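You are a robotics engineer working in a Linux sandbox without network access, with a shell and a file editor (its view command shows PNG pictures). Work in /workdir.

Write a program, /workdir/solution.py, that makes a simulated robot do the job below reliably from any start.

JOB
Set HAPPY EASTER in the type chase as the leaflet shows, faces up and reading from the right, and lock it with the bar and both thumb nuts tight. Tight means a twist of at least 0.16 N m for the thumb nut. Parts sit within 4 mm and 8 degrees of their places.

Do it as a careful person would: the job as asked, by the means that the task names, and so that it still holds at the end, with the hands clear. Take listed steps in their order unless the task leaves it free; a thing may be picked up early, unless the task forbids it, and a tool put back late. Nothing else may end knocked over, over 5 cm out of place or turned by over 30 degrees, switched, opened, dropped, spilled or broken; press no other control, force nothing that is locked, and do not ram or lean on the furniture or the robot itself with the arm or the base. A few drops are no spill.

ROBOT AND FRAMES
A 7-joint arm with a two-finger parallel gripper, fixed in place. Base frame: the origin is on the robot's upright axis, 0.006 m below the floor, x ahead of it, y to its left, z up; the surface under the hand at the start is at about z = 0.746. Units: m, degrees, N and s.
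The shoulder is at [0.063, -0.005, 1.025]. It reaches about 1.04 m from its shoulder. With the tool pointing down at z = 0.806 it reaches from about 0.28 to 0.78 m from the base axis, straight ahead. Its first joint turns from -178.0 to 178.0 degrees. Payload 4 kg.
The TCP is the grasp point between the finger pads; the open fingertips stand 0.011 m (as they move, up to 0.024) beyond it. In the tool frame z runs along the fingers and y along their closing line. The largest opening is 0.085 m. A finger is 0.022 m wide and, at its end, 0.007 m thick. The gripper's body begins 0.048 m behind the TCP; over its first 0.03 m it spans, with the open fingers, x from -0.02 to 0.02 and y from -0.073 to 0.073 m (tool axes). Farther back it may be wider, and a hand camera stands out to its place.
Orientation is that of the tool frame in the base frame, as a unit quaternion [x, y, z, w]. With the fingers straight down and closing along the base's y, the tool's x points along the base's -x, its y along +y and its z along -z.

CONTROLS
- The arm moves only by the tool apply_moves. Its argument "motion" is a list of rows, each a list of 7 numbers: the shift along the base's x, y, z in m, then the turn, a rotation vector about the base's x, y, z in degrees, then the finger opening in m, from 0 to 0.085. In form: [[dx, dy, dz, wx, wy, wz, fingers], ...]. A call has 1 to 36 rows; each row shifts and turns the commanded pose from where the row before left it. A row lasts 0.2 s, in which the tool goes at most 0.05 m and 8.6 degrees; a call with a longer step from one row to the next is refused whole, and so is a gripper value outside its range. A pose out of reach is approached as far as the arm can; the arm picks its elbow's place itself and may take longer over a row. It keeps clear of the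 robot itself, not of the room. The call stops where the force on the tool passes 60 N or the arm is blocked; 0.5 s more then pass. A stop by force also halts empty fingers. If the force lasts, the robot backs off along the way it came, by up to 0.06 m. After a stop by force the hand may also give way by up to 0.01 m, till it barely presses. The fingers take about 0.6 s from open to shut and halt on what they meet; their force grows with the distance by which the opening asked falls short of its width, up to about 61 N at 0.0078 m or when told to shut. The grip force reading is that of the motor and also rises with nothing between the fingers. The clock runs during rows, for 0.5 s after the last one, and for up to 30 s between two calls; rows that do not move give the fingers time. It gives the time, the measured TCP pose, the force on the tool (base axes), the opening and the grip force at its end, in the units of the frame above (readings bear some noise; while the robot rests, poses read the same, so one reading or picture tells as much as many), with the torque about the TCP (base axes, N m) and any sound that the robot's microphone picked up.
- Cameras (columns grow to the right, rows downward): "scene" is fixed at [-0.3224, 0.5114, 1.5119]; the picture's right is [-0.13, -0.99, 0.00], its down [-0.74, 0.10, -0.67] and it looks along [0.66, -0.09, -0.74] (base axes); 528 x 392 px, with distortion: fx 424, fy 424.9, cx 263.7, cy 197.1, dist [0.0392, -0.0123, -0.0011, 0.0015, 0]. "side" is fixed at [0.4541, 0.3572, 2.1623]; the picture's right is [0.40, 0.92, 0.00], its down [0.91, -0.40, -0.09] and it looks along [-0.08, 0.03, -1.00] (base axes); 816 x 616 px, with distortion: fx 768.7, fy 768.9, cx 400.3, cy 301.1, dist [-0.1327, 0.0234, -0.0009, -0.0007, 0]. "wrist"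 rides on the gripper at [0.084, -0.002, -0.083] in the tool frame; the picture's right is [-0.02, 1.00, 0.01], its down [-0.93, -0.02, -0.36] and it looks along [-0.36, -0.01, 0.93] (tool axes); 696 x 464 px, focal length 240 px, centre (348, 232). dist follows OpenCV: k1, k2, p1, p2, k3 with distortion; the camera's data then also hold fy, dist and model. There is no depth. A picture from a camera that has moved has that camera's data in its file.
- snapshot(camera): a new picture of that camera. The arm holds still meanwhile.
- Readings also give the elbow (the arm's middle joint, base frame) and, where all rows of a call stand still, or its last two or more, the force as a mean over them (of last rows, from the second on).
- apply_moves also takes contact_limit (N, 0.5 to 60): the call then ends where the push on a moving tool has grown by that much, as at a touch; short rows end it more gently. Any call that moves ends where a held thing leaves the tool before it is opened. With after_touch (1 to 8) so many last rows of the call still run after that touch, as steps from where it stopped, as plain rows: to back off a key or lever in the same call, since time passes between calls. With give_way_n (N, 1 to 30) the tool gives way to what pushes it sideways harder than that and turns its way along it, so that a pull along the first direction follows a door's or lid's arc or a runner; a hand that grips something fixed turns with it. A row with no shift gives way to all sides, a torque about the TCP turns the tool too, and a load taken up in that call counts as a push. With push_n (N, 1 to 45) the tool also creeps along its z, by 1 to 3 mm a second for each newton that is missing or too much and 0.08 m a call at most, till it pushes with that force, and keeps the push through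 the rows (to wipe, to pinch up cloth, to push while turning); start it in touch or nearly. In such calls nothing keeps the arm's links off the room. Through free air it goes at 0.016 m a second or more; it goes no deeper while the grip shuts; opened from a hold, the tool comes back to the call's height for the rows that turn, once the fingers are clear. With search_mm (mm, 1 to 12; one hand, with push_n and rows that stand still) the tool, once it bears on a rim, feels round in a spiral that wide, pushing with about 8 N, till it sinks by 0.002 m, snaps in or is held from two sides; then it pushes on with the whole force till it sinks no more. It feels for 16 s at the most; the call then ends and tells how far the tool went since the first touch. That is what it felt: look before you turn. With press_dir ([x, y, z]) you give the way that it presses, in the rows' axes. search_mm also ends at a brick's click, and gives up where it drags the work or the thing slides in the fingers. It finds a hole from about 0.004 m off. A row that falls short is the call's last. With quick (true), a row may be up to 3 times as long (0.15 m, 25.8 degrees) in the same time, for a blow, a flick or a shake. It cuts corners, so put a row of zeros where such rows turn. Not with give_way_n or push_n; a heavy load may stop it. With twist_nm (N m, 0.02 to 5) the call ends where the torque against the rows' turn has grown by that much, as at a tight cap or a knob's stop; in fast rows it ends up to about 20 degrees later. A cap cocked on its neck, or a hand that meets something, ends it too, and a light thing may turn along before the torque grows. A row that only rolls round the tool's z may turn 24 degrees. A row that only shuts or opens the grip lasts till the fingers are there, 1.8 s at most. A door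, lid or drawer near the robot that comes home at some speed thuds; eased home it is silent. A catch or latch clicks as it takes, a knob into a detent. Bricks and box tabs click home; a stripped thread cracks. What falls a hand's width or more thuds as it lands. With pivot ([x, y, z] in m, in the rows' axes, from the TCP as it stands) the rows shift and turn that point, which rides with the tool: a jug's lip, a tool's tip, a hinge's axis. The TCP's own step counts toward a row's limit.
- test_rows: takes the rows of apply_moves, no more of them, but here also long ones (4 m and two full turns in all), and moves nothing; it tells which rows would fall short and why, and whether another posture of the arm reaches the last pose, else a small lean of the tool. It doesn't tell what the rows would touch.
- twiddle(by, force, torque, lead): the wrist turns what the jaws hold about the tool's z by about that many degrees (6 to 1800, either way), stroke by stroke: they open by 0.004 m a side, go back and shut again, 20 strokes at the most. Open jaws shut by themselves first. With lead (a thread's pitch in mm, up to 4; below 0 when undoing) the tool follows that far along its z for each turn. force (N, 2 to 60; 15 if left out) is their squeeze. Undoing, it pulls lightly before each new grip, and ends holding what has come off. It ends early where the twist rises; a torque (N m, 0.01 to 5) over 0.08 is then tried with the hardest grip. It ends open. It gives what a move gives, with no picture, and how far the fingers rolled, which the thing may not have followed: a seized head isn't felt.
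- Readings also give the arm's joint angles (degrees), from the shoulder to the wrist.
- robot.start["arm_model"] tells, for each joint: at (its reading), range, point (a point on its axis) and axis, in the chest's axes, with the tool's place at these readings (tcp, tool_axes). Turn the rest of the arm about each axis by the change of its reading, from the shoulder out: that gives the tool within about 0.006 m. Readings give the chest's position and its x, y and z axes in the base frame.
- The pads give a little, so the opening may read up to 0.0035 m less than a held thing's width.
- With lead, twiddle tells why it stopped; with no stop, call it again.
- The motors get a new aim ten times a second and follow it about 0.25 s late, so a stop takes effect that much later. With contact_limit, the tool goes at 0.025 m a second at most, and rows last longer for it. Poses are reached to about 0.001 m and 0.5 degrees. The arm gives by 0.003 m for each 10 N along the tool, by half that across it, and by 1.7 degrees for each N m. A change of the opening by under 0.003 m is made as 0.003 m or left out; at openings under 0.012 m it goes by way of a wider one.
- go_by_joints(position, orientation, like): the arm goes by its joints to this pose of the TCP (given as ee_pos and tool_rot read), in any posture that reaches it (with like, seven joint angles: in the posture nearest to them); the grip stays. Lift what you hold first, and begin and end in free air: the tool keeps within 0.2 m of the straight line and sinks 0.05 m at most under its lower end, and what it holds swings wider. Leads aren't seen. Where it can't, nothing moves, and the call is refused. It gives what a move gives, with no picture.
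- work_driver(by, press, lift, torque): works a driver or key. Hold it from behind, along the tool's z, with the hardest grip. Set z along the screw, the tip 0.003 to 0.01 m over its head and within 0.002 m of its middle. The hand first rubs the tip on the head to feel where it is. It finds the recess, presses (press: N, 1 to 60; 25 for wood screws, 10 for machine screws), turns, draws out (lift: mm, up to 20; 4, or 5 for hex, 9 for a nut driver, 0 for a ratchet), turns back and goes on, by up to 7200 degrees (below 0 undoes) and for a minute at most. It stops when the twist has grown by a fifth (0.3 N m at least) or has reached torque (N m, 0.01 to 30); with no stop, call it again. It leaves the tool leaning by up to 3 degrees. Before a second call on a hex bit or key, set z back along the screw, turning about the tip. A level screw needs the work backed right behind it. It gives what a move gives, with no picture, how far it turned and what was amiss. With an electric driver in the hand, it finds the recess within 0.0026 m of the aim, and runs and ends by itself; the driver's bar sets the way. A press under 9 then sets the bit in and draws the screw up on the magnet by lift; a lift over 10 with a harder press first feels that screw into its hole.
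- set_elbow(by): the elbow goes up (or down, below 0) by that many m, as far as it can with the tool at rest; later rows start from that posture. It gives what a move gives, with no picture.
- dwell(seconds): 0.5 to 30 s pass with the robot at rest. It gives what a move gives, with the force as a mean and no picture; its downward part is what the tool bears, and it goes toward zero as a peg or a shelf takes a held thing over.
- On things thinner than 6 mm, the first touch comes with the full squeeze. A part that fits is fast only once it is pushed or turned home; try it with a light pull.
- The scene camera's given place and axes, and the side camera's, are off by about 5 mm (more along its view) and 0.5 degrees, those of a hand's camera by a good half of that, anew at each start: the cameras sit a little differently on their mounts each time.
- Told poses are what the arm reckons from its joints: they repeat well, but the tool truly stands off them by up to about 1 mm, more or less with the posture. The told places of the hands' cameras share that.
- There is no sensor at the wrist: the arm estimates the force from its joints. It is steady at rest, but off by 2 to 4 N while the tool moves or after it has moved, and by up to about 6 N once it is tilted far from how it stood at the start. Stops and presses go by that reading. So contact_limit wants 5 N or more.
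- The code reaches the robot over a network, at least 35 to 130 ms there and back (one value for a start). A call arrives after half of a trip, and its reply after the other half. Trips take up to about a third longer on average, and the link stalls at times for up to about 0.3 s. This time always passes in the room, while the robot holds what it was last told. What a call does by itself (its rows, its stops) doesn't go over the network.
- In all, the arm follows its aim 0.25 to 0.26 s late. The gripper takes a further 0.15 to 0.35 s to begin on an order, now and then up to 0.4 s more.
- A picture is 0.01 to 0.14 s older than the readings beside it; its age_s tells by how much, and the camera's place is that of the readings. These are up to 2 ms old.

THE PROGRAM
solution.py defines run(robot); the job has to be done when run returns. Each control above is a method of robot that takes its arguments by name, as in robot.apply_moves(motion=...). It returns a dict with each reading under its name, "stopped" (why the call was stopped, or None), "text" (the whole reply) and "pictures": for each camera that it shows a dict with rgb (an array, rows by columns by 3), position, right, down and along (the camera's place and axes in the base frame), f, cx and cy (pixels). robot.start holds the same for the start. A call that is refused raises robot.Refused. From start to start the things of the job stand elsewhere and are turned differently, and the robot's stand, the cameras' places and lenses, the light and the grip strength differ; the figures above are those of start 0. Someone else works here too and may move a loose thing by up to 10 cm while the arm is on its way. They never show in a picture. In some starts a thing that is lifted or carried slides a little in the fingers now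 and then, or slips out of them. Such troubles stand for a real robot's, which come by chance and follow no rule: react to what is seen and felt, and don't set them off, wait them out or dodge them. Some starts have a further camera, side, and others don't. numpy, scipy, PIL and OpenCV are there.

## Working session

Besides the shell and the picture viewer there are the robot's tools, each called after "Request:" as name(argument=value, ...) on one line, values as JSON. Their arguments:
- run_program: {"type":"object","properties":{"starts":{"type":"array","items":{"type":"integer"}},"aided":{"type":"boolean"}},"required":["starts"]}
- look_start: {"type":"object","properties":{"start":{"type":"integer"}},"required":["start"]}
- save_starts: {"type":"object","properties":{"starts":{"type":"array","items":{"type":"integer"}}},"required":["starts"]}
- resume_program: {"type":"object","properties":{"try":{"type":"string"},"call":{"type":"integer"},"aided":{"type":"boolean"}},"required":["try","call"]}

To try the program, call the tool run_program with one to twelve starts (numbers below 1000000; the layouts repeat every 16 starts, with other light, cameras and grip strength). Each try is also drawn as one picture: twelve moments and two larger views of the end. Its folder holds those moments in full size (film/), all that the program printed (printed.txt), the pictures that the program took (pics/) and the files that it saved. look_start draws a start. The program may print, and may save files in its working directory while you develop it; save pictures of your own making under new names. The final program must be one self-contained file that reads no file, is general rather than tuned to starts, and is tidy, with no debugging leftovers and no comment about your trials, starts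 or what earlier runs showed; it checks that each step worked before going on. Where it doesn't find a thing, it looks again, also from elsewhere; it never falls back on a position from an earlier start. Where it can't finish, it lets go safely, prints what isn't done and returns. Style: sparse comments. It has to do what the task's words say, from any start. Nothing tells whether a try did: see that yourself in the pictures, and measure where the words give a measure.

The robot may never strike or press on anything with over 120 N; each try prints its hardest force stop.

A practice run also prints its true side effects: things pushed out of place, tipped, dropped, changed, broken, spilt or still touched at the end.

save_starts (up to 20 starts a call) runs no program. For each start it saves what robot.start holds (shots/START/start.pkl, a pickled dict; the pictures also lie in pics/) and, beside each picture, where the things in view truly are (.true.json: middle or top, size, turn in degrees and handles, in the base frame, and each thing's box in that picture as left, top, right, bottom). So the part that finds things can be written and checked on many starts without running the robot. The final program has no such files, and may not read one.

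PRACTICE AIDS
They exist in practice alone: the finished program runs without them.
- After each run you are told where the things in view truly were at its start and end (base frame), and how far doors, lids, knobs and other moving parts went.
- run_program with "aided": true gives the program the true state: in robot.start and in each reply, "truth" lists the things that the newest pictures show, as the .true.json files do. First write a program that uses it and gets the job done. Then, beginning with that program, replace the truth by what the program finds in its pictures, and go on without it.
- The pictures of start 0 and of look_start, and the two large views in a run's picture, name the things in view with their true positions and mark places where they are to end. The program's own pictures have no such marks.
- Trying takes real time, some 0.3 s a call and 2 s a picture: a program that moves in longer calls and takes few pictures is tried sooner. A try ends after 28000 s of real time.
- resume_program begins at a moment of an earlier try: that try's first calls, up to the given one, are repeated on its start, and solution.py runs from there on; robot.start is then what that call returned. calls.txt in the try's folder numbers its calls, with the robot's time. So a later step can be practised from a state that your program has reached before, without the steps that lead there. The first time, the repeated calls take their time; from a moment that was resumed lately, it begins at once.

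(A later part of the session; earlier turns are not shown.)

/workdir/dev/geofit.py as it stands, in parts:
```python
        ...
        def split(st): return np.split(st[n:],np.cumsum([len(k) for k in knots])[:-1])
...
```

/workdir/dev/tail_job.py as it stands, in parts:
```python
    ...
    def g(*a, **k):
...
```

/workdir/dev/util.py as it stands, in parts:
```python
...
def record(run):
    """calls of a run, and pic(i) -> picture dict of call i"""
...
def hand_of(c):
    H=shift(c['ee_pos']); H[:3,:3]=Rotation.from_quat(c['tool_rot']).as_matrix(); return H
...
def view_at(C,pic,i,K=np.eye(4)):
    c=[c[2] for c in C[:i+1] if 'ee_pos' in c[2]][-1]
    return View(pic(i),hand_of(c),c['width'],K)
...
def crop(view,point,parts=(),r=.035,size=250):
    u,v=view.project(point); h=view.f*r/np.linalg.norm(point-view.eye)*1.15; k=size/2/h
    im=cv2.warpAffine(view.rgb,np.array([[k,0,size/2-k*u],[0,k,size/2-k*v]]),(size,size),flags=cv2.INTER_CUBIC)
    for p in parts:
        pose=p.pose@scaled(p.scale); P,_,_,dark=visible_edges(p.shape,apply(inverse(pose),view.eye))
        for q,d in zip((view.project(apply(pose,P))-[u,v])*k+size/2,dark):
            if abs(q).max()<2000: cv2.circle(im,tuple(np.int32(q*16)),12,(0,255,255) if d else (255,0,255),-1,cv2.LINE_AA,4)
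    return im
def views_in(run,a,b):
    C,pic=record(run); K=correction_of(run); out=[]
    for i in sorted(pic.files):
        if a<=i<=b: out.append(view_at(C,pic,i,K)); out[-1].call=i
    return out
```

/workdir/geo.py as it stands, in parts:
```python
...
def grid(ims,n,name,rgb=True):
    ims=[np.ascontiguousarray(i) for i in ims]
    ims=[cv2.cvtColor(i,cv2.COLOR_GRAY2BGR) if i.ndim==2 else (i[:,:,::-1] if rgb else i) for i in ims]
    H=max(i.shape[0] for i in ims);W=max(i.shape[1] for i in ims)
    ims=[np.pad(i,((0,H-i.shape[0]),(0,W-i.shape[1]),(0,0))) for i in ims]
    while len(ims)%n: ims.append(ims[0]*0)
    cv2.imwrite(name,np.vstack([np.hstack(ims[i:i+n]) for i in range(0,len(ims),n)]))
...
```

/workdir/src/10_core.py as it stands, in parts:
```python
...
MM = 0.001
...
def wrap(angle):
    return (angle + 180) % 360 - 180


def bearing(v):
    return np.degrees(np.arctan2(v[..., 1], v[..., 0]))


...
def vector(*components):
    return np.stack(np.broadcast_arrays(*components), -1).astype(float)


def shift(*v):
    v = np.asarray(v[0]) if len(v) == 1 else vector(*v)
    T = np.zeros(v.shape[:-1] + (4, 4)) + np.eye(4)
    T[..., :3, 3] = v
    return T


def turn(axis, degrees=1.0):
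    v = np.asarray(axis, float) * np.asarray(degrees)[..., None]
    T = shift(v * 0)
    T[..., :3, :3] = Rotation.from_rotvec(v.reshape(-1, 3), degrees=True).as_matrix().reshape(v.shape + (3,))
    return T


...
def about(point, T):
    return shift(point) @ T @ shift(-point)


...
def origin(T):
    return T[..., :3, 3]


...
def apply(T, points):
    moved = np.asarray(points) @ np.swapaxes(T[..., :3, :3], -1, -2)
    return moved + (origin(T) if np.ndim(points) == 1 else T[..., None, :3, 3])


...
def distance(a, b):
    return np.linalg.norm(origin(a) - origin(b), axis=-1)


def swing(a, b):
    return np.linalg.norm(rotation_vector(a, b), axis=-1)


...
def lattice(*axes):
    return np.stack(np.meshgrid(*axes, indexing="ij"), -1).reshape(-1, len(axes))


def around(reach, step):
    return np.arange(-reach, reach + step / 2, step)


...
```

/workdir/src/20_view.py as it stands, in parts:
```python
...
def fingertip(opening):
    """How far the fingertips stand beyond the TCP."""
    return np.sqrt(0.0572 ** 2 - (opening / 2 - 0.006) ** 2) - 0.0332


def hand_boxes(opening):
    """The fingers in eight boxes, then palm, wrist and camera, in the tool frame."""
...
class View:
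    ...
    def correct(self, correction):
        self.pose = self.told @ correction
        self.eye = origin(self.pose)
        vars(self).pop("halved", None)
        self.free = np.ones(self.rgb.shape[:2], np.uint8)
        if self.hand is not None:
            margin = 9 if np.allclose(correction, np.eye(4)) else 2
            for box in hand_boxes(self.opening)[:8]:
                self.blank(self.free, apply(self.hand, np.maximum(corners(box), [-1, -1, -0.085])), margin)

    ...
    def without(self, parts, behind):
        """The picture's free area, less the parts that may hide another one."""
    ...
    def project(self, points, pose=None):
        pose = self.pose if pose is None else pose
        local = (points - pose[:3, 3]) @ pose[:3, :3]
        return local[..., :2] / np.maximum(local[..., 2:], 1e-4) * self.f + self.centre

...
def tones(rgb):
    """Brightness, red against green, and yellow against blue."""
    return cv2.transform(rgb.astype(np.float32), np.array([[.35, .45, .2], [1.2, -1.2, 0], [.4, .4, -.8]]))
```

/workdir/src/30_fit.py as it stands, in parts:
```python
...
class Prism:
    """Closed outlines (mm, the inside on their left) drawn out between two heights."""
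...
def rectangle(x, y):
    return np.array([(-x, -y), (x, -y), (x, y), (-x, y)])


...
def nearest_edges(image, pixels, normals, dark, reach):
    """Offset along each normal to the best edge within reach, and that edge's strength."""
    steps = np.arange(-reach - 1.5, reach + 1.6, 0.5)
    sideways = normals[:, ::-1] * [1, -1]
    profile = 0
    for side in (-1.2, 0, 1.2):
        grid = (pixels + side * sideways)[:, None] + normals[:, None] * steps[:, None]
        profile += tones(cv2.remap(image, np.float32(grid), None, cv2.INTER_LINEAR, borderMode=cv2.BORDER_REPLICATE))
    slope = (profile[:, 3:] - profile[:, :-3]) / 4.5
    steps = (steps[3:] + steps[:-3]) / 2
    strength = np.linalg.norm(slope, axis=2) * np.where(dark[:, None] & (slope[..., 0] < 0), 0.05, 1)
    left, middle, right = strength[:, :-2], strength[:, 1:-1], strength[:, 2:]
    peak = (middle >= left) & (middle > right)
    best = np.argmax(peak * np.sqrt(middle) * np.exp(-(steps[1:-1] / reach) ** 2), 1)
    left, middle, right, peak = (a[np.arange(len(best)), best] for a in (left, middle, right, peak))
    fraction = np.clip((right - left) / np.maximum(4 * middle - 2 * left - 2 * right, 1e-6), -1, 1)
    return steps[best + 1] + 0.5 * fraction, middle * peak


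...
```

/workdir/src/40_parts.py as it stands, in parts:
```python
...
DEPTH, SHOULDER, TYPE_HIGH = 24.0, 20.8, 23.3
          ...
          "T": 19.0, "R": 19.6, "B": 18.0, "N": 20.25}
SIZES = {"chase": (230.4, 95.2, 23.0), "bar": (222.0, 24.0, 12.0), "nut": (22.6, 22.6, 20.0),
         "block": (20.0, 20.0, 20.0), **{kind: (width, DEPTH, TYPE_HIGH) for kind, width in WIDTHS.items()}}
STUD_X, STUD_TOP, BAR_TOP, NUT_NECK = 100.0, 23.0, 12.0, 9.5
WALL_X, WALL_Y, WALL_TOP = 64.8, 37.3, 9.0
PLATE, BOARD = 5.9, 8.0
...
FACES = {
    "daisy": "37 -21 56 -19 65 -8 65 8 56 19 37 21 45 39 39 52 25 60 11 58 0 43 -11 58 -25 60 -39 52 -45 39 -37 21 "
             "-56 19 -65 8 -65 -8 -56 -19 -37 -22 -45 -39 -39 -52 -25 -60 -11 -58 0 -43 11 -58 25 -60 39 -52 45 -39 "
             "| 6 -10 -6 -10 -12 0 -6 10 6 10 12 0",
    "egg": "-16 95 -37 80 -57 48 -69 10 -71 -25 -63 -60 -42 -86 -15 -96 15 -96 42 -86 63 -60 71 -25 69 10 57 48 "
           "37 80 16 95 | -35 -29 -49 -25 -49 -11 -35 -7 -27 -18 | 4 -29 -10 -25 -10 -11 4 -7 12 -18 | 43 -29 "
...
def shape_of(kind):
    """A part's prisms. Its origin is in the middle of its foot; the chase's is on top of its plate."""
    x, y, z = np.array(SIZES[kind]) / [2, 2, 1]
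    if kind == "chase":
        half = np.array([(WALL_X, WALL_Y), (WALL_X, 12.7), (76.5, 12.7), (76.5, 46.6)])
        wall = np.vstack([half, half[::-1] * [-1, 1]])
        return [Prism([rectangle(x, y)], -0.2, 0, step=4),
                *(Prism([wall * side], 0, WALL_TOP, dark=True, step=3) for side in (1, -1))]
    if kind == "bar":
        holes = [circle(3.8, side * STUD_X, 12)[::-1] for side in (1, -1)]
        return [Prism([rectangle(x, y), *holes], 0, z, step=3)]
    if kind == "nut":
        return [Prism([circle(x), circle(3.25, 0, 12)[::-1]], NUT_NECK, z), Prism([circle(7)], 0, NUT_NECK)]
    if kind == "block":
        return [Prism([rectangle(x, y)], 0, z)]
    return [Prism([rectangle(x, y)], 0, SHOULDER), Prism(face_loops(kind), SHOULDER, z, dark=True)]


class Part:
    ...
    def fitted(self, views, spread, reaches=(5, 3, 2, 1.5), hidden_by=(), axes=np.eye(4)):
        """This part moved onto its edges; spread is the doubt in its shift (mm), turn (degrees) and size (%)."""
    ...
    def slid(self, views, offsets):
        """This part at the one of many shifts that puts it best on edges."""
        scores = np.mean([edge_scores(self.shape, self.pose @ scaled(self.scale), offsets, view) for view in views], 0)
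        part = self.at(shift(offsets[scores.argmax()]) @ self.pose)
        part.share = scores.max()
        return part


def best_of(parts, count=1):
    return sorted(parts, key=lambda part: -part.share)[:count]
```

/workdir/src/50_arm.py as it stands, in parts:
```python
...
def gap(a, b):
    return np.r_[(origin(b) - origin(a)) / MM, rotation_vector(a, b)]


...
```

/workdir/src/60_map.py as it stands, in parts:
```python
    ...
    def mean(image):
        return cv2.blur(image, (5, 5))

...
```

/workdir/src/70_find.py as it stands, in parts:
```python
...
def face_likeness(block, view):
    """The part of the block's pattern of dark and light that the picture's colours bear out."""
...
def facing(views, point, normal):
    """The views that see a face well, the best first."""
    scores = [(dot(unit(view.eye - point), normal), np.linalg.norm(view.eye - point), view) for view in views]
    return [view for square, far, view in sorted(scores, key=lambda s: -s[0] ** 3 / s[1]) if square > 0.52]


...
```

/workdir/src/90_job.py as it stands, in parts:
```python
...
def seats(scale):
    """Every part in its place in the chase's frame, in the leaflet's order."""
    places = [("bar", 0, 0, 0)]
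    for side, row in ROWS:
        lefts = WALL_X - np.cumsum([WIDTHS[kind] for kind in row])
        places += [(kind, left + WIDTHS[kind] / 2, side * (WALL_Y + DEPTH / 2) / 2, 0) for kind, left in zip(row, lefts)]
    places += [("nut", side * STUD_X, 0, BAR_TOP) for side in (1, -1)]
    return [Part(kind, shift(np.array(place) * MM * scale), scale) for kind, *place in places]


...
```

View /workdir/runs/018_start21/film.png

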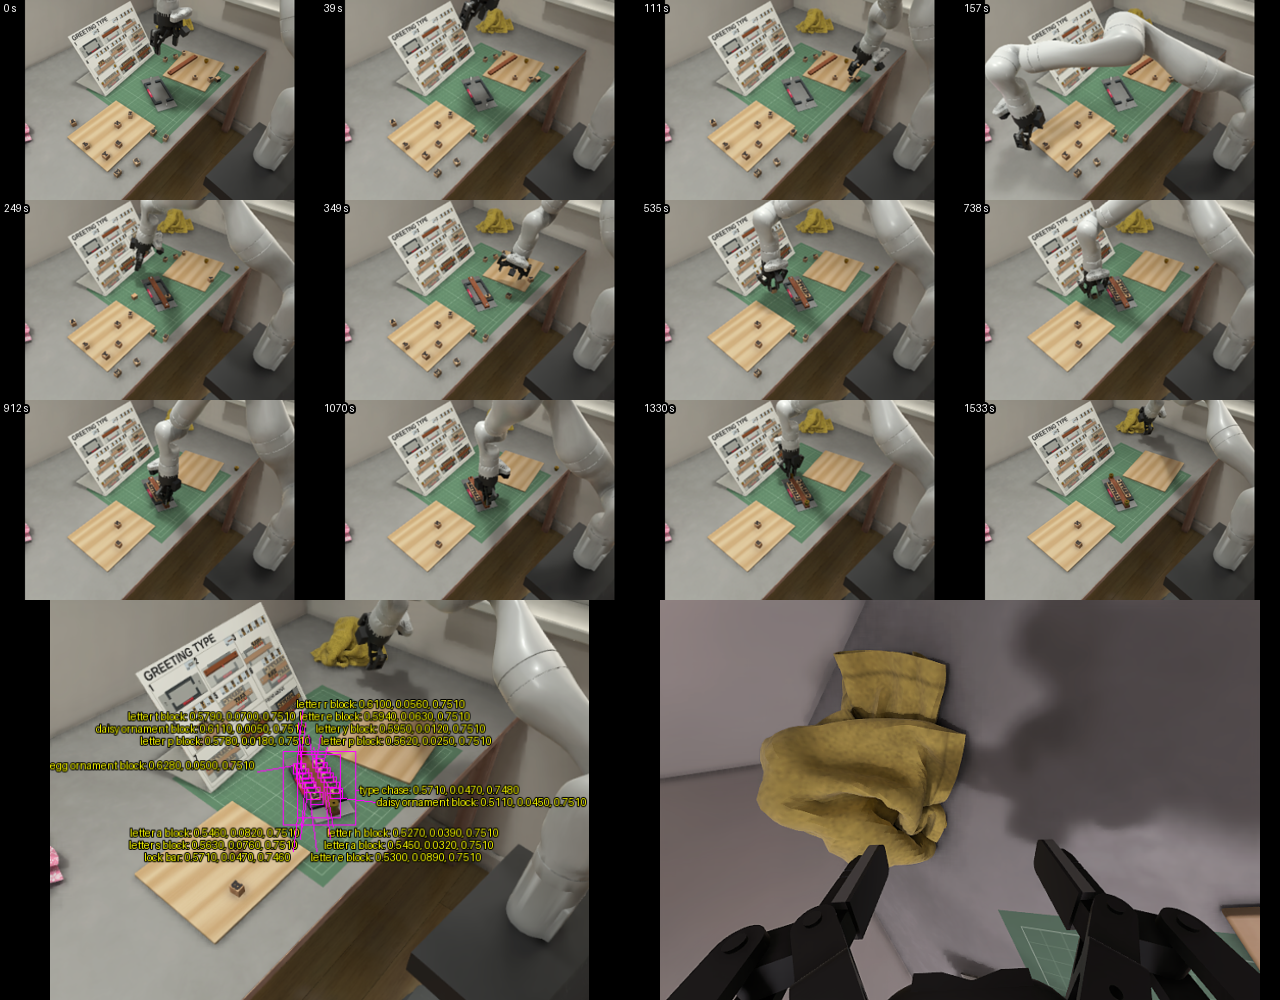

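```bash
cd /workdir && cat > dev/tw.py <<'E'
from dev.util import *
C,pic=record(sys.argv[1]); last=None
for i in range(int(sys.argv[2]),int(sys.argv[3])):
    n,kw,r=C[i]
    if n!='apply_moves': continue
    H=hand_of(r); m=np.sum(kw['motion'],0)
    if last is not None: print(i,'cmd z%.1f w%.1f'%(m[2]/MM,m[5]),'got',np.round(gap(last,H),1),'F',r['force'],'T',r['wrist_torque'],r['width'],r['gripper_force'],'STOP'*bool(r['stopped']))
    last=H
E
python3 -m dev.tw 018_start18 438 484; python3 -m dev.tw 018_start18 590 622
```

```text
441 cmd z-0.1 w-24.0 got [  0.1   0.2   0.1  -0.   -0.2 -24.4] F [-2.0, -2.1, 3.5] T [-0.12, -0.19, 0.02] 0.0228 69.0 
443 cmd z-0.1 w-24.0 got [  0.    0.    0.    0.1   0.1 -23.8] F [-2.9, -1.6, 7.0] T [-0.01, -0.15, -0.12] 0.0228 69.6 
445 cmd z-0.1 w-24.0 got [-0.2 -0.2 -0.1 -0.1  0.  -8.6] F [-1.4, -1.2, 3.1] T [0.08, 0.01, -0.16] 0.0228 68.8 STOP
447 cmd z-3.0 w0.0 got [ 0.   0.   0.  -0.   0.   0.1] F [-3.0, -0.8, 9.9] T [-0.06, 0.02, -0.11] 0.0228 69.4 
448 cmd z-0.0 w-1.2 got [ 0.   0.   0.   0.  -0.  -0.7] F [-2.5, -0.4, 8.2] T [-0.1, 0.09, 0.16] 0.0228 69.3 
449 cmd z-0.0 w-1.2 got [ 0.   0.   0.   0.  -0.  -1.4] F [-1.0, -0.3, 4.1] T [-0.36, -0.1, 0.35] 0.0228 69.1 
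451 cmd z-0.0 w-1.2 got [ 0.   0.   0.   0.  -0.  -1.2] F [-2.6, -2.6, 5.8] T [0.49, -0.38, 0.26] 0.0228 69.0 
452 cmd z-0.0 w-1.2 got [ 0.   0.1  0.   0.  -0.  -1.1] F [-2.4, -3.7, 10.8] T [0.14, 0.24, -0.06] 0.0228 68.8 
454 cmd z-0.0 w-1.2 got [ 0.   0.   0.   0.  -0.  -1.2] F [-1.7, -1.3, 5.0] T [-0.11, -0.31, 0.31] 0.0228 69.2 
455 cmd z-0.0 w-1.2 got [ 0.   0.  -0.1  0.  -0.  -1.1] F [-3.8, -2.7, 10.3] T [0.5, -0.32, 0.02] 0.0228 69.1 
457 cmd z-0.1 w-24.0 got [-0.5 -0.3  0.   0.   0.1 -5.2] F [-3.2, -2.5, 1.7] T [0.26, -0.45, -0.1] 0.0228 68.9 STOP
459 cmd z-3.0 w0.0 got [ 0.   0.   0.  -0.1  0.   0.3] F [-4.1, -4.4, 10.3] T [0.14, 0.09, -0.28] 0.0228 69.1 
460 cmd z-0.0 w-1.2 got [ 0.   0.   0.   0.  -0.  -0.5] F [-4.1, -4.0, 10.4] T [0.07, 0.16, 0.03] 0.0228 69.4 
461 cmd z-0.0 w-1.2 got [ 0.   0.1  0.  -0.1  0.1 -0.9] F [-4.5, -4.3, 11.2] T [0.1, 0.07, 0.09] 0.0228 68.8 
463 cmd z-0.0 w-1.2 got [ 0.1  0.   0.  -0.1  0.1 -1.1] F [-2.9, -2.5, 4.7] T [-0.23, -0.29, 0.38] 0.0228 69.0 
464 cmd z-0.0 w-1.2 got [ 0.   0.  -0.1  0.1 -0.1 -1.1] F [-4.3, -2.4, 8.5] T [-0.24, -0.27, 0.35] 0.0228 68.8 
466 cmd z-0.0 w-1.2 got [ 0.   0.   0.  -0.1 -0.2 -1.3] F [-4.7, -2.5, 11.5] T [0.07, -0.07, 0.1] 0.0228 68.7 
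467 cmd z-0.0 w-1.2 got [ 0.   0.   0.   0.   0.1 -1. ] F [-2.1, -2.2, 5.6] T [-0.24, -0.03, 0.33] 0.0228 69.5 
469 cmd z-0.1 w-24.0 got [-0.2 -0.2  0.  -0.  -0.  -0.7] F [-2.0, -1.2, 2.4] T [-0.4, 0.02, -0.37] 0.0228 68.9 STOP
471 cmd z-3.0 w0.0 got [-0.2 -0.1  0.  -0.1  0.   0.2] F [-3.8, -2.6, 8.3] T [-0.43, 0.17, -0.32] 0.0228 68.6 
472 cmd z-0.0 w-1.2 got [ 0.1  0.1  0.  -0.1  0.  -0.4] F [-4.2, -3.2, 4.2] T [0.01, -0.47, 0.43] 0.0228 68.4 
473 cmd z-0.0 w-1.2 got [ 0.   0.  -0.1 -0.  -0.  -0.8] F [-2.5, -3.2, 4.1] T [-0.27, 0.14, 0.34] 0.0228 68.6 
475 cmd z-0.0 w-1.2 got [ 0.1  0.   0.   0.   0.1 -1.1] F [-4.2, -4.3, 5.4] T [0.29, -0.44, 0.35] 0.0228 69.2 
476 cmd z-0.0 w-1.2 got [ 0.   0.   0.   0.1 -0.1 -1.2] F [-3.8, -2.8, 8.2] T [0.13, -0.29, 0.32] 0.0228 68.6 
478 cmd z-0.0 w-1.2 got [ 0.   0.   0.  -0.  -0.  -1.2] F [-2.8, -3.4, 9.0] T [0.19, 0.23, 0.23] 0.0228 68.5 
479 cmd z-0.0 w-1.2 got [ 0.   0.   0.  -0.1  0.  -1.2] F [-3.0, -3.1, 4.1] T [0.16, -0.35, 0.51] 0.0228 68.8 
481 cmd z0.0 w0.0 got [-0.1  0.  -0.1 -0.1 -0.1 -0.2] F [-0.7, -0.4, 0.8] T [0.16, -0.07, -0.06] 0.0316 0.1 
482 cmd z24.0 w0.0 got [ 0.5  0.3 21.1  0.2  0.  -0.9] F [-1.5, -0.2, -0.1] T [0.1, -0.31, -0.01] 0.0316 0.2 
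592 cmd z-0.1 w-24.0 got [  0.2   0.1  -0.1   0.   -0.1 -23.7] F [-2.0, 5.2, 6.4] T [-0.41, -0.05, 0.02] 0.0228 68.6 
594 cmd z-0.1 w-24.0 got [  0.2  -0.1  -0.1   0.2   0.1 -24. ] F [1.6, 0.7, -0.3] T [-0.36, 0.0, 0.08] 0.0228 68.8 STOP
596 cmd z-3.0 w0.0 got [-0.1 -0.1  0.   0.   0.   0.1] F [0.4, 1.4, 3.5] T [-0.54, 0.24, 0.07] 0.0228 68.7 
597 cmd z-0.0 w-1.2 got [ 0.  -0.1  0.  -0.  -0.  -0.8] F [-0.9, 1.8, 4.3] T [-0.51, -0.01, 0.14] 0.0228 69.1 
598 cmd z-0.0 w-1.2 got [ 0.   0.   0.   0.1  0.1 -1.1] F [-1.9, 1.2, 8.9] T [0.18, 0.41, -0.2] 0.0228 68.7 
600 cmd z-0.0 w-1.2 got [ 0.1  0.   0.  -0.   0.  -1.3] F [-2.0, 0.8, 4.9] T [-0.07, -0.26, 0.2] 0.0228 68.8 
601 cmd z-0.0 w-1.2 got [ 0.   0.  -0.1 -0.   0.  -1. ] F [0.0, 0.4, 5.5] T [-0.23, 0.5, 0.17] 0.0228 68.7 
603 cmd z-0.0 w-1.2 got [ 0.   0.   0.  -0.   0.  -1.3] F [-5.2, 0.4, 8.6] T [-0.16, -0.62, 0.12] 0.0228 68.7 
604 cmd z-0.0 w-1.2 got [ 0.   0.1 -0.4 -0.2  0.1 -1.2] F [-5.4, 0.1, 6.3] T [-0.04, -0.55, 0.2] 0.0228 68.4 
606 cmd z-0.1 w-24.0 got [ 0.  -0.1  0.  -0.  -0.  -4.2] F [1.8, -0.1, 0.0] T [-0.23, 0.16, -0.1] 0.0228 68.9 STOP
608 cmd z-3.0 w0.0 got [-0.1 -0.1 -0.1  0.   0.   0.2] F [-2.5, -0.5, 3.9] T [0.04, -0.46, 0.08] 0.0228 68.5 
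609 cmd z-0.0 w-1.2 got [ 0.   0.   0.   0.1  0.1 -0.6] F [-2.3, 0.0, 7.9] T [0.12, 0.53, 0.11] 0.0228 68.0 
610 cmd z-0.0 w-1.2 got [ 0.   0.  -0.1  0.  -0.2 -0.9] F [-1.9, 0.0, 3.7] T [-0.11, -0.04, 0.46] 0.0228 68.0 
612 cmd z-0.0 w-1.2 got [ 0.   0.  -0.1 -0.   0.  -1.1] F [-5.1, -0.4, 7.6] T [-0.11, -0.32, 0.19] 0.0228 68.2 
613 cmd z-0.0 w-1.2 got [ 0.   0.   0.  -0.2 -0.  -1.4] F [-2.7, -1.1, 6.3] T [-0.17, 0.46, 0.24] 0.0228 67.8 
615 cmd z-0.0 w-1.2 got [ 0.1  0.  -0.1 -0.  -0.  -1.1] F [-4.1, -2.3, 4.5] T [0.08, -0.53, 0.34] 0.0228 67.7 
616 cmd z-0.0 w-1.2 got [ 0.   0.   0.  -0.  -0.  -1.1] F [-4.7, -1.9, 6.9] T [0.05, -0.37, 0.18] 0.0224 67.5 
618 cmd z0.0 w0.0 got [-0.6 -0.7  0.  -0.  -0.  -0.3] F [0.6, 0.1, 0.4] T [-0.17, 0.03, 0.06] 0.0312 0.1 
619 cmd z24.0 w0.0 got [ 1.6  1.  21.1 -0.1 -0.1  0. ] F [-0.7, 0.0, 0.1] T [-0.16, -0.11, -0.01] 0.0312 0.0 
621 cmd z85.9 w30.2 got [-41.5 135.1  86.1   0.5  -0.   29.7] F [-0.8, -1.1, -1.0] T [0.19, -0.21, -0.1] 0.0853 0.1 
```

```bash
cd /workdir && python3 - <<'E'
from dev.util import *
V=views_in('018_start18',440,480)
ims=[]
for v in V[::2]+V[-1:]:
    P=apply(v.hand,[0,0,fingertip(.0228)-.006]); im=crop(v,P,r=.018,size=250); im=np.uint8(np.clip(im*1.6,0,255)); cv2.putText(im,str(v.call),(5,20),0,.6,(255,255,255)); ims.append(im)
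grid(ims[:10],5,'v/a.jpg')
E
```

```text
(no output)
```

View /workdir/v/a.jpg

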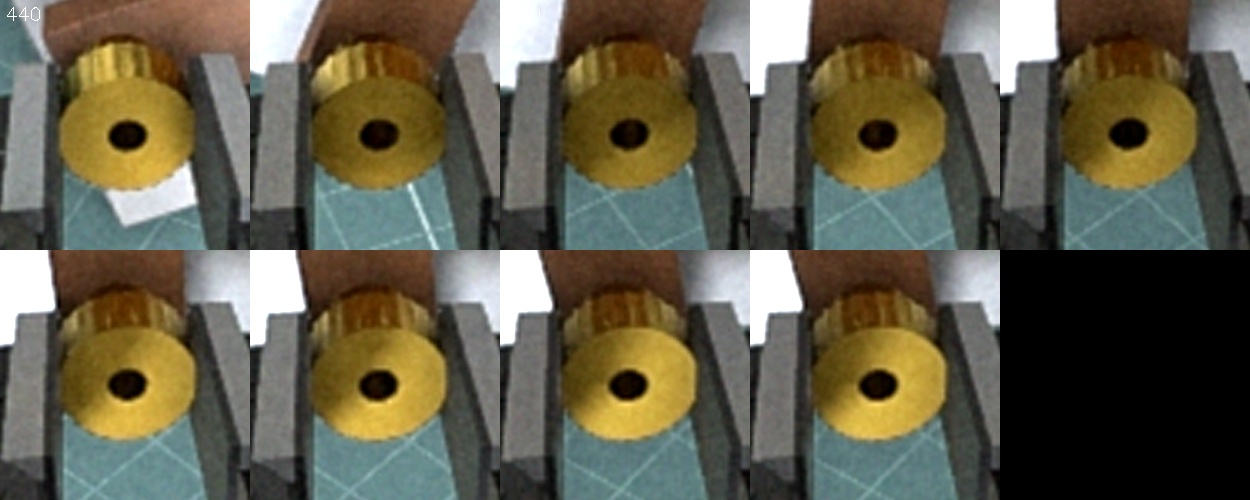

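```bash
cd /workdir && cat > dev/knurl.py <<'E'
from dev.util import *
run=sys.argv[1]; V=views_in(run,int(sys.argv[2]),int(sys.argv[3])); sc=float(sys.argv[4]); C,_=record(run)
spec=0; rows=[]
for v in V:
    if v.opening>.027: continue
    H=v.hand; yaw=bearing(H[:3,0])
    nut=Part('nut',shift(apply(H,[0,0,fingertip(.0228)])-[0,0,.010])@turn(Z,yaw),sc)
    nut=nut.slid([v],lattice(around(4,.5),around(3,.5),[0])*MM).fitted([v],[1,1,1,0,0,0],(3,2,1.5))
    a=np.radians(np.arange(360)); P=vector(11.1*np.cos(a),11.1*np.sin(a),20)*MM*sc
    px=v.project(apply(nut.pose,P)); t=tones(cv2.remap(v.rgb,np.float32(px)[None],None,cv2.INTER_CUBIC))[0,:,2]
    w=np.clip(-np.cos(a)-.55,0,1); t=t-ndimage.gaussian_filter1d(t,7,mode='wrap')
    F=np.fft.fft(t*w); spec=spec+abs(F); rows.append((v.call,yaw,F))
n=12+spec[12:60].argmax(); print('teeth',n); last=None
for c,yaw,F in rows:
    ph=-np.degrees(np.angle(F[n]))
    if last: print(c,'hand %.1f slip %.1f  amp %.0f'%(wrap(yaw-last[0]),wrap(ph-last[1])/n,abs(F[n])),[C[i][2]['wrist_torque'][2] for i in range(last[2]+1,c) if 'force' in C[i][2]])
    last=yaw,ph,c
E
python3 -m dev.knurl 018_start18 434 480 1.006; python3 -m dev.knurl 018_start18 587 617 1.006;  python3 -m dev.knurl 018_start21 596 640 .956
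```

```text
teeth 23
436 hand -23.7 slip 2.9  amp 27 [0.05]
438 hand -24.4 slip -1.3  amp 22 [0.13]
440 hand -23.7 slip 2.0  amp 5 [0.08]
442 hand -24.4 slip 0.5  amp 8 [0.02]
444 hand -23.8 slip -1.2  amp 8 [-0.12]
446 hand -8.6 slip -2.9  amp 11 [-0.16]
450 hand -2.0 slip 0.7  amp 14 [-0.11, 0.16, 0.35]
453 hand -2.3 slip -0.4  amp 12 [0.26, -0.06]
456 hand -2.3 slip -0.3  amp 18 [0.31, 0.02]
458 hand -5.2 slip 0.2  amp 12 [-0.1]
462 hand -1.1 slip -0.4  amp 9 [-0.28, 0.03, 0.09]
465 hand -2.3 slip 1.8  amp 16 [0.38, 0.35]
468 hand -2.3 slip 2.4  amp 8 [0.1, 0.33]
470 hand -0.7 slip 0.2  amp 7 [-0.37]
474 hand -1.0 slip 0.4  amp 13 [-0.32, 0.43, 0.34]
477 hand -2.3 slip -0.6  amp 10 [0.35, 0.32]
480 hand -2.4 slip 1.5  amp 24 [0.23, 0.51]
teeth 15
589 hand -24.1 slip 2.2  amp 14 [0.16]
591 hand -24.1 slip -2.1  amp 28 [0.02]
593 hand -23.7 slip 1.4  amp 7 [0.02]
595 hand -24.0 slip 3.0  amp 25 [0.08]
599 hand -1.9 slip -0.8  amp 2 [0.07, 0.14, -0.2]
602 hand -2.3 slip 6.9  amp 5 [0.2, 0.17]
605 hand -2.5 slip 4.0  amp 27 [0.12, 0.2]
607 hand -4.2 slip -0.5  amp 46 [-0.1]
611 hand -1.4 slip 11.7  amp 14 [0.08, 0.11, 0.46]
614 hand -2.5 slip -0.9  amp 58 [0.19, 0.24]
617 hand -2.3 slip 1.2  amp 14 [0.34, 0.18]
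teeth 23
598 hand -23.7 slip 3.0  amp 16 [0.04]
600 hand -24.1 slip -3.6  amp 17 [-0.04]
602 hand -7.4 slip 2.7  amp 13 [-0.19]
606 hand -2.1 slip -0.7  amp 15 [0.06, -0.13, -0.17]
609 hand -2.2 slip 3.0  amp 10 [-0.11, -0.2]
612 hand -2.1 slip -0.8  amp 10 [0.02, 0.13]
614 hand -5.2 slip 0.4  amp 9 [-0.18]
618 hand -1.7 slip -1.1  amp 12 [-0.02, 0.09, 0.19]
621 hand -2.1 slip 3.3  amp 5 [0.16, 0.16]
624 hand -2.3 slip -1.2  amp 11 [0.26, 0.08]
632 hand -70.9 slip 2.5  amp 8 [-0.13, -0.13, -0.09, -0.17, -0.04, -0.16]
636 hand -1.5 slip 2.5  amp 7 [-0.15, 0.37, 0.41]
639 hand -2.4 slip 6.0  amp 4 [0.39, 0.34]
```

```bash
cd /workdir && cat > dev/knurl.py <<'E'
from dev.util import *
cols=[]
for run,a0,b0,sc in zip(*[iter(sys.argv[1:])]*4):
    V=views_in(run,int(a0),int(b0)); sc=float(sc); C,_=record(run); rows=[]; y0=None
    for v in V:
        if v.opening>.027: continue
        H=v.hand; yaw=bearing(H[:3,0]); y0=yaw if y0 is None else y0
        nut=Part('nut',shift(apply(H,[0,0,fingertip(.0228)])-[0,0,.010])@turn(Z,yaw),sc)
        nut=nut.slid([v],lattice(around(4,.5),around(3,.5),[0])*MM).fitted([v],[1,1,1,0,0,0],(3,2,1.5))
        z,a=np.meshgrid(np.linspace(13,22,30),np.radians(np.linspace(-65,65,390)),indexing='ij')
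        px=v.project(apply(nut.pose,vector(11.2*np.cos(a),11.2*np.sin(a),z).reshape(-1,3)*MM*sc)).reshape(30,-1,2)
        im=np.float32(cv2.remap(v.rgb,np.float32(px),None,cv2.INTER_CUBIC)); im=cv2.blur(im,(1,7))
        im=np.uint8(np.clip(128+(im-cv2.GaussianBlur(im,(0,0),sigmaX=18,sigmaY=1)).mean(2,keepdims=True)*[12,12,12],0,255))
        im=np.pad(im,((0,2),(110,0),(0,0))); cv2.putText(im,'%d %.0f'%(v.call,wrap(y0-yaw)),(5,20),0,.5,(255,255,255)); rows.append(im)
    cols.append(np.vstack(rows))
grid(cols,3,'v/a.jpg')
E
python3 -m dev.knurl 018_start18 438 480 1.006 018_start18 587 617 1.006 018_start21 596 645 .956
```

```text
(no output)
```

View /workdir/v/a.jpg

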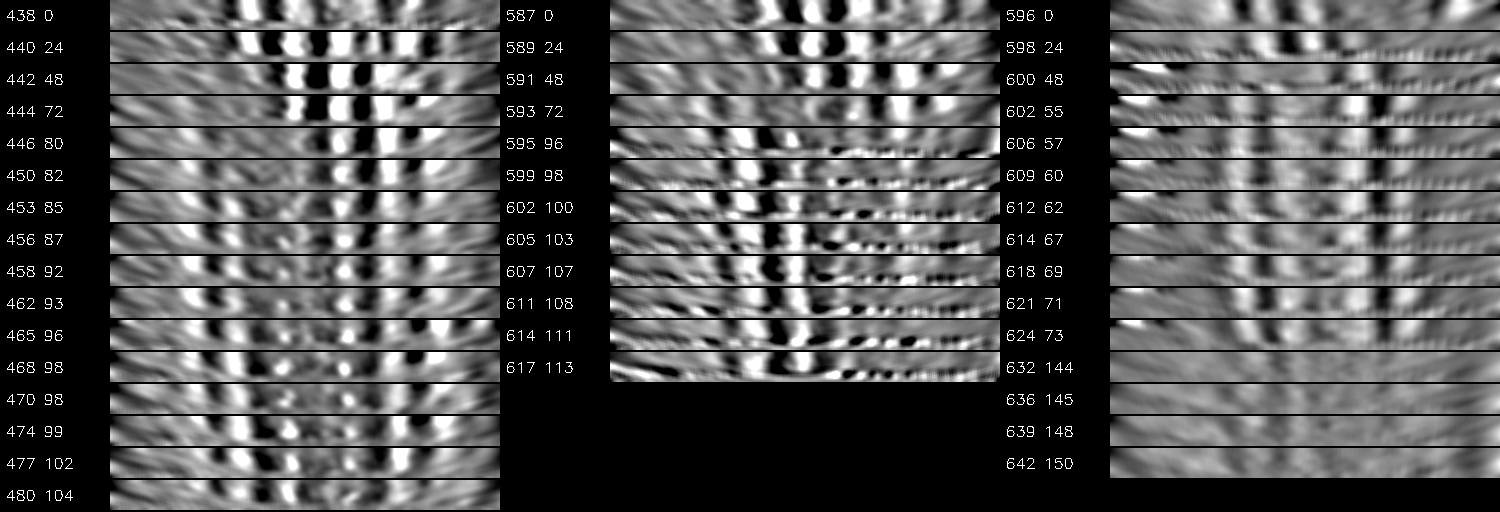

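```bash
cd /workdir && cat > dev/fit.py <<'E'
"""python3 -m dev.fit RUN call[:index] ... : redo recorded fits and draw them"""
from dev.util import *
def fits_of(run):
    C,pic=record(run); F,K=pickle.load(open(f'/workdir/runs/{run}/fits.pkl','rb'))
    for call,parts,vc,spread,axes in F:
        yield call,[Part(*p) for p in parts],(lambda vc=vc:[view_at(C,pic,i,K) for i in vc]),spread,axes
if __name__=='__main__':
    ims=[]
    for a in sys.argv[1:]:
        if 'start' in a: F=list(fits_of(a)); continue
        c,k=(a+':0').split(':')[:2]
        call,parts,views,spread,axes=[f for f in F if f[0]==int(c)][int(k)]; V=views(); p=parts[0]
        s=p.fitted(V,spread,(6,4,3,2,1.5),parts[1:],axes)
        v=copy.copy(V[0]); v.rgb=np.uint8(np.clip(v.rgb*np.where(v.without(parts[1:],p)[...,None],[1.4,1.4,1.4],[.9,.9,1.6]),0,255))
        big=p.size[0]>.1
        ims.append(crop(v,p.centre,[s],r=.1 if big else .022,size=380))
        if not big: ims.append(crop(v,p.centre,[],r=.022,size=380))
    grid(ims,4,'v/a.jpg')
E
python3 -m dev.fit 018_start18 560 575 593 605 018_start21 378:0 309:0 421:0 169:0; grep -E '^\[(309|421|438|378)\]' runs/018_start21/log.txt | cut -c1-120
```

```text
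[309]     fit A ok s0.42 0.69 [0.4 0.1 0.  0.  0.  0. ]
[309]     fit A ok s0.59 0.68 [-0.7  0.1  1.1  0.   0.6  0. ]
[309]     fit A NO s0.48 0.39 [-1.3 -0.1  0.9 -0.   0.2  0. ]
[309]     fit A ok s0.57 0.7 [-2.   0.1  1.2  0.  -3.3  0.1]
[309] set_down [ 14 577 762  55   8  12] t=511
[378]     fit E NO s0.53 0.37 [-0.4 -0.   0.   0.  -0.9 -0. ]
[378]     fit E NO s0.57 0.33 [-0.5  0.   0.9 -0.  -0.5 -0. ]
[378]     fit E NO s0.63 0.38 [-0.7  0.  -0.6 -0.  -2.5  0.1]
[378]     fit E NO s0.59 0.33 [ 1.   0.   0.3 -0.   3.5  0. ]
[378] !! take E(371.6 425.7 735.1 yaw 10.2 tilt 0.0) s0.90 grip(c2 w23 r14 lean0) it slid in the fingers
[421]     fit egg ok s0.49 0.7 [ 0.3 -0.   0.1  0.   0.2 -0. ]
[421]     fit egg ok s0.68 0.72 [ 1.1  0.2 -0.9 -0.   2.   0. ]
[421]     fit egg ok s0.59 0.73 [ 0.6  0.1 -1.7 -0.  -1.5  0. ]
[421]     fit egg ok s0.64 0.73 [ 2.3  0.1 -1.3 -0.   5.5  0. ]
[421] !! take egg(413.7 223.1 735.1 yaw -170.8 tilt 0.0) s0.93 grip(c1 w23 r14 lean0) it slid in the fingers
[438]     fit egg ok s0.51 0.76 [ 0.2 -0.   0.1  0.   0.1  0. ]
[438]     fit egg ok s0.69 0.8 [ 1.9  0.1 -1.8 -0.   1.8  0. ]
[438]     fit egg ok s0.62 0.82 [ 0.9  0.1 -2.1 -0.  -1.2  0. ]
[438]     fit egg ok s0.61 0.82 [-0.3  0.1 -1.7 -0.  -4.8  0.1]
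[438] !! take egg(620.7 150.0 734.8 yaw -10.1 tilt 0.0) s0.88 grip(c0 w23 r14 lean0) it slid in the fingers
```

View /workdir/v/a.jpg

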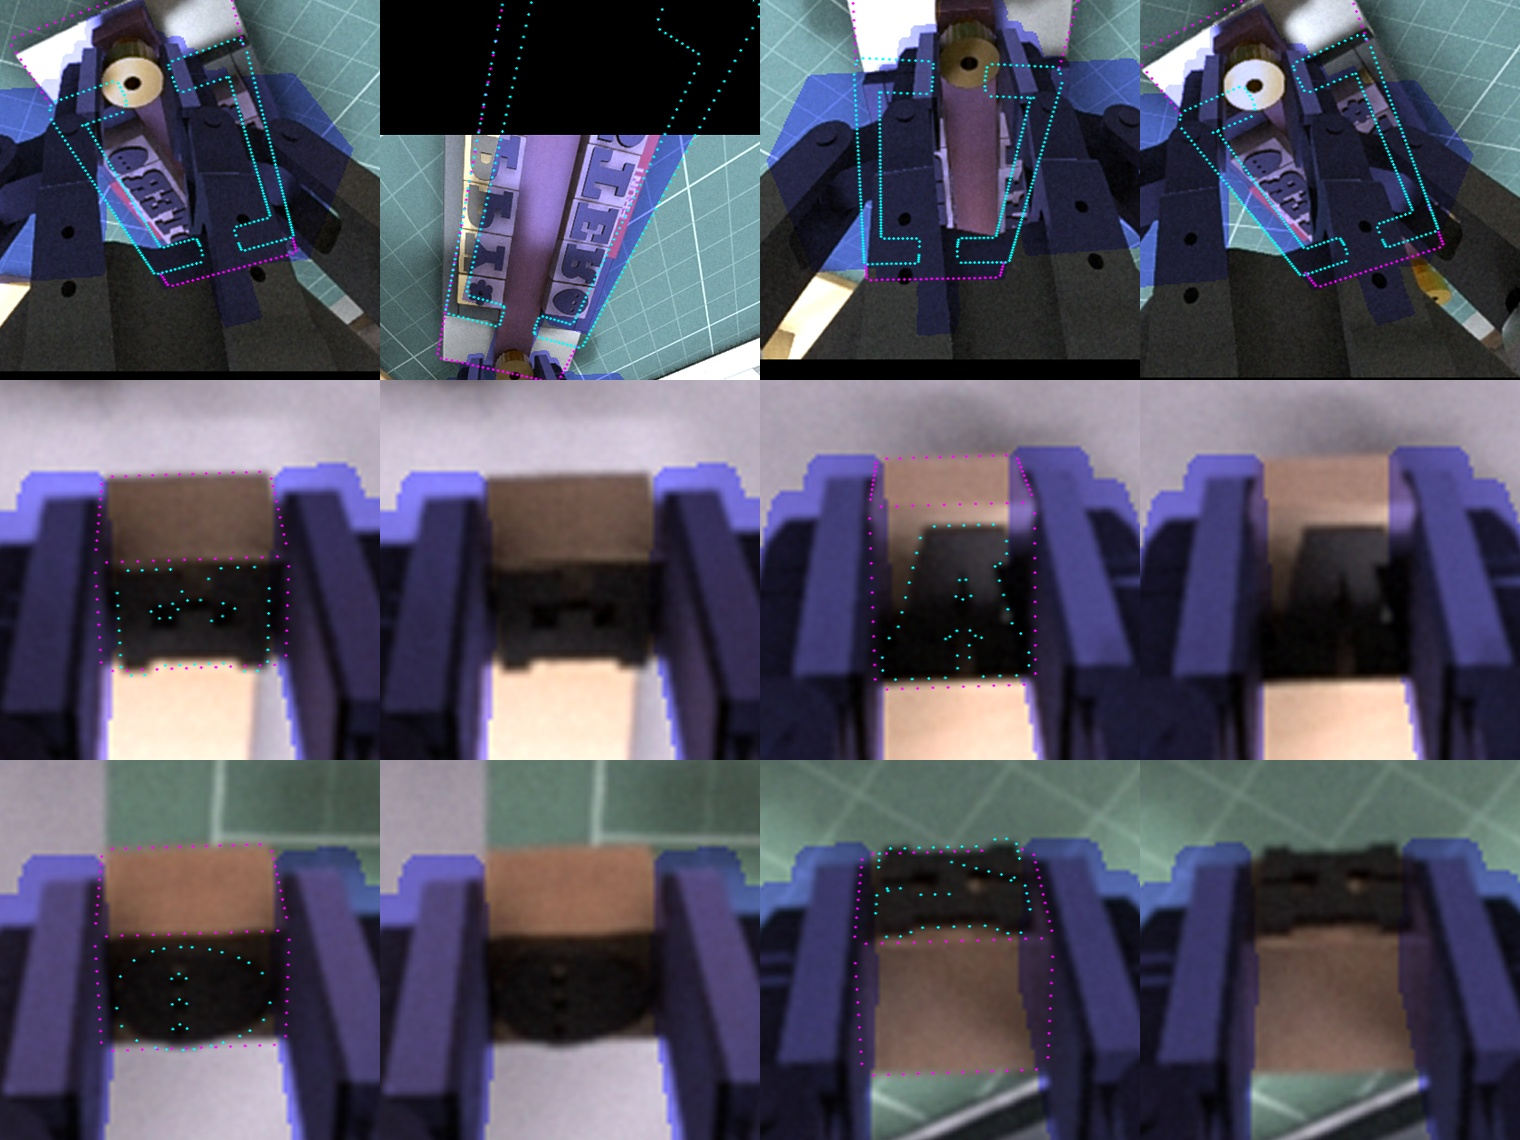

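```bash
cd /workdir && cat > dev/fitstat.py <<'E'
from dev.fit import *
for run in sys.argv[1:]:
    R=collections.defaultdict(list); seen=set()
    for call,parts,views,spread,axes in fits_of(run):
        p=parts[0]; held=not np.allclose(axes,np.eye(4))
        cat=('chase' if p.kind=='chase' else 'held' if held else 'hover' if spread[0]==1.5 else 'placed')+(' '+p.kind if p.kind in('bar','nut') else '')
        if held and call in seen: continue
        if held: seen.add(call)
        V=views(); s=p.fitted(V,spread,(6,4,3,2,1.5),parts[1:],axes)
        L=max([face_likeness(s,v) for v in facing(V,s.centre,s.pose[:3,2])] or [1]) if s.kind in FACES else 1
        R[cat].append((s.share,L,distance(s.pose,p.pose)/MM,swing(s.pose,p.pose),call))
    for cat,r in sorted(R.items()):
        r=np.array(r); q=lambda c,ps:' '.join('%.2f'%x for x in np.percentile(r[:,c],ps))
        print(run[-2:],cat,len(r),'share',q(0,[0,10,50]),'@%d'%r[r[:,0].argmin(),4],'like',q(1,[0,50]),'move',q(2,[50,100]),'turn',q(3,[100]))
E
python3 -m dev.fitstat 018_start21 | grep -v -E 'nut|bar'
python3 - <<'E'
from dev.ed import *
sub('20','hand_boxes(self.opening)[:8]','hand_boxes(self.opening)[:9]')
sub('30','''    strength = np.linalg.norm(slope, axis=2) * np.where(dark[:, None] & (slope[..., 0] < 0), 0.05, 1)''',
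'''    wrong_way = dark[:, None] & (slope[..., 0] < 0) & (slope.sum(2) < 0)
    strength = np.linalg.norm(slope, axis=2) * np.where(wrong_way, 0.05, 1)''')
E
python3 -m dev.fitstat 018_start21 018_start18
```

```text
21 chase 136 share 0.50 0.63 0.79 @298 like 1.00 1.00 move 0.38 2.58 turn 1.00
21 held 49 share 0.40 0.51 0.68 @203 like 0.37 0.72 move 0.31 0.89 turn 1.48
21 hover 23 share 0.74 0.79 0.83 @199 like 0.61 0.88 move 0.21 0.70 turn 0.46
21 placed 56 share 0.60 0.75 0.86 @331 like 0.70 0.94 move 0.45 1.12 turn 2.60
21 chase 136 share 0.50 0.65 0.81 @298 like 1.00 1.00 move 0.38 2.57 turn 1.02
21 held 49 share 0.45 0.53 0.68 @309 like 0.37 0.72 move 0.31 0.90 turn 1.48
21 held bar 4 share 0.75 0.79 0.89 @489 like 1.00 1.00 move 0.49 0.59 turn 0.86
21 held nut 4 share 0.79 0.81 0.86 @651 like 1.00 1.00 move 0.32 0.62 turn 0.68
21 hover 23 share 0.74 0.79 0.83 @199 like 0.61 0.88 move 0.21 0.70 turn 0.46
21 hover bar 2 share 0.87 0.88 0.91 @483 like 1.00 1.00 move 0.60 0.69 turn 1.16
21 hover nut 2 share 0.80 0.81 0.84 @647 like 1.00 1.00 move 0.24 0.44 turn 0.02
21 placed 56 share 0.60 0.76 0.86 @331 like 0.70 0.94 move 0.45 1.12 turn 2.58
21 placed bar 5 share 0.76 0.78 0.84 @856 like 1.00 1.00 move 0.75 0.81 turn 1.84
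21 placed nut 4 share 0.88 0.88 0.88 @856 like 1.00 1.00 move 0.26 0.32 turn 1.01
18 chase 107 share 0.12 0.41 0.68 @593 like 1.00 1.00 move 0.51 2.61 turn 2.73
18 held 36 share 0.59 0.66 0.80 @309 like 0.44 0.74 move 0.21 0.98 turn 0.70
18 held bar 2 share 0.96 0.96 0.97 @111 like 1.00 1.00 move 0.24 0.41 turn 0.38
18 held nut 4 share 0.87 0.88 0.93 @491 like 1.00 1.00 move 0.30 0.36 turn 0.77
18 hover 18 share 0.78 0.83 0.91 @305 like 0.63 0.90 move 0.30 0.95 turn 0.61
18 hover bar 3 share 0.11 0.13 0.22 @766 like 1.00 1.00 move 0.18 0.28 turn 0.36
18 hover nut 2 share 0.89 0.89 0.91 @368 like 1.00 1.00 move 0.22 0.38 turn 0.01
18 placed 42 share 0.78 0.83 0.89 @274 like 0.78 0.95 move 0.32 1.03 turn 2.37
18 placed bar 3 share 0.81 0.83 0.91 @630 like 1.00 1.00 move 0.37 0.46 turn 1.69
18 placed nut 4 share 0.86 0.86 0.89 @630 like 1.00 1.00 move 0.32 0.45 turn 0.97
```

```bash
cd /workdir && python3 - <<'E'
from dev.ed import *
sub('40','''SIZES = {"chase": (230.4, 95.2, 23.0), "bar"''','''SIZES = {"chase": (230.4, 95.2, 23.0), "forme": (230.4, 95.2, 23.0), "bar"''',
'''    if kind == "bar":
''','''    if kind == "forme":
        rows = [rectangle(WALL_X - 0.7, DEPTH / 2) + (0, side * ROW_Y) for side in (1, -1)]
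        return [*shape_of("chase"), *shape_of("bar"), *(Prism([row], WALL_TOP, SHOULDER, step=4) for row in rows)]
    if kind == "bar":
''','WALL_X, WALL_Y, WALL_TOP = 64.8, 37.3, 9.0','WALL_X, WALL_Y, WALL_TOP, ROW_Y = 64.8, 37.3, 9.0, 24.65')
sub('90','side * (WALL_Y + DEPTH / 2) / 2','side * ROW_Y')
E
cat > dev/t9.py <<'E'
from dev.fit import *
for run in sys.argv[1:]:
    out=[]; t0=time.time(); prior=None
    for call,parts,views,spread,axes in fits_of(run):
        if parts[0].kind!='chase' or parts[-1].kind!='nut' or call%3: continue
        view=views()[0]; ch=parts[0]; nut=parts[-1]; stud=origin(nut.pose)
        prior=ch.pose if prior is None else prior
        start_=about(stud,turn(Z,5))@prior
        offsets = lattice(around(1, 1), around(1, 1), [0]) * MM
        G=[Part('forme',about(stud,turn(Z,-a))@start_,ch.scale).slid([view],offsets) for a in range(30)]
        seen=best_of(g.fitted([view],[1,1,0,0,0,.7],(4,3,2,1.5),[nut]) for g in [G[0],*best_of(G,2)])[0]
        out.append('%d:%.1f(%.2f)'%(call,wrap(bearing(seen.pose[:3,0])-bearing(prior[:3,0])),seen.share))
        if seen.share>.45: prior=seen.pose
    print(run,(time.time()-t0)/len(out),*out)
E
python3 -m dev.t9 018_start18 018_start21
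```

```text
018_start18 0.17270377704075404 384:1.1(0.72) 399:-0.1(0.81) 408:-0.1(0.79) 417:-0.0(0.80) 426:0.0(0.82) 438:0.1(0.75) 444:0.0(0.69) 450:0.2(0.73) 453:-0.1(0.73) 456:0.0(0.71) 462:0.1(0.67) 465:-0.0(0.72) 468:-0.1(0.67) 474:0.3(0.69) 477:-0.5(0.68) 480:0.0(0.66) 483:-0.0(0.73) 501:0.2(0.63) 510:0.3(0.66) 522:-0.1(0.65) 531:-0.0(0.66) 540:0.0(0.65) 546:-0.1(0.76) 552:0.0(0.88) 567:0.1(0.78) 579:-0.2(0.70) 585:0.2(0.75) 591:-0.2(0.86)
018_start21 0.17534855008125305 513:-0.1(0.81) 519:0.3(0.75) 534:-0.1(0.77) 555:-0.0(0.75) 564:-0.0(0.78) 576:0.4(0.77) 588:0.1(0.74) 594:-0.3(0.76) 600:0.1(0.77) 606:-0.0(0.78) 609:-0.0(0.78) 612:-0.1(0.76) 618:-0.0(0.78) 621:0.0(0.79) 624:-0.1(0.79) 636:-0.1(0.74) 639:-0.0(0.73) 642:-0.0(0.73) 645:-0.2(0.69) 666:0.5(0.62) 675:-0.2(0.63) 684:-0.2(0.61) 696:0.0(0.60) 705:-0.3(0.61) 753:0.0(0.67) 759:-0.0(0.75) 765:0.5(0.67) 771:-0.5(0.69) 783:-0.1(0.69) 789:0.0(0.79) 801:-0.1(0.77) 807:0.6(0.78) 813:-0.6(0.73) 819:-0.0(0.76) 822:0.0(0.74) 825:-0.1(0.70) 837:0.1(0.70) 840:-0.0(0.72) 843:-0.1(0.75) 846:-0.0(0.78)
```

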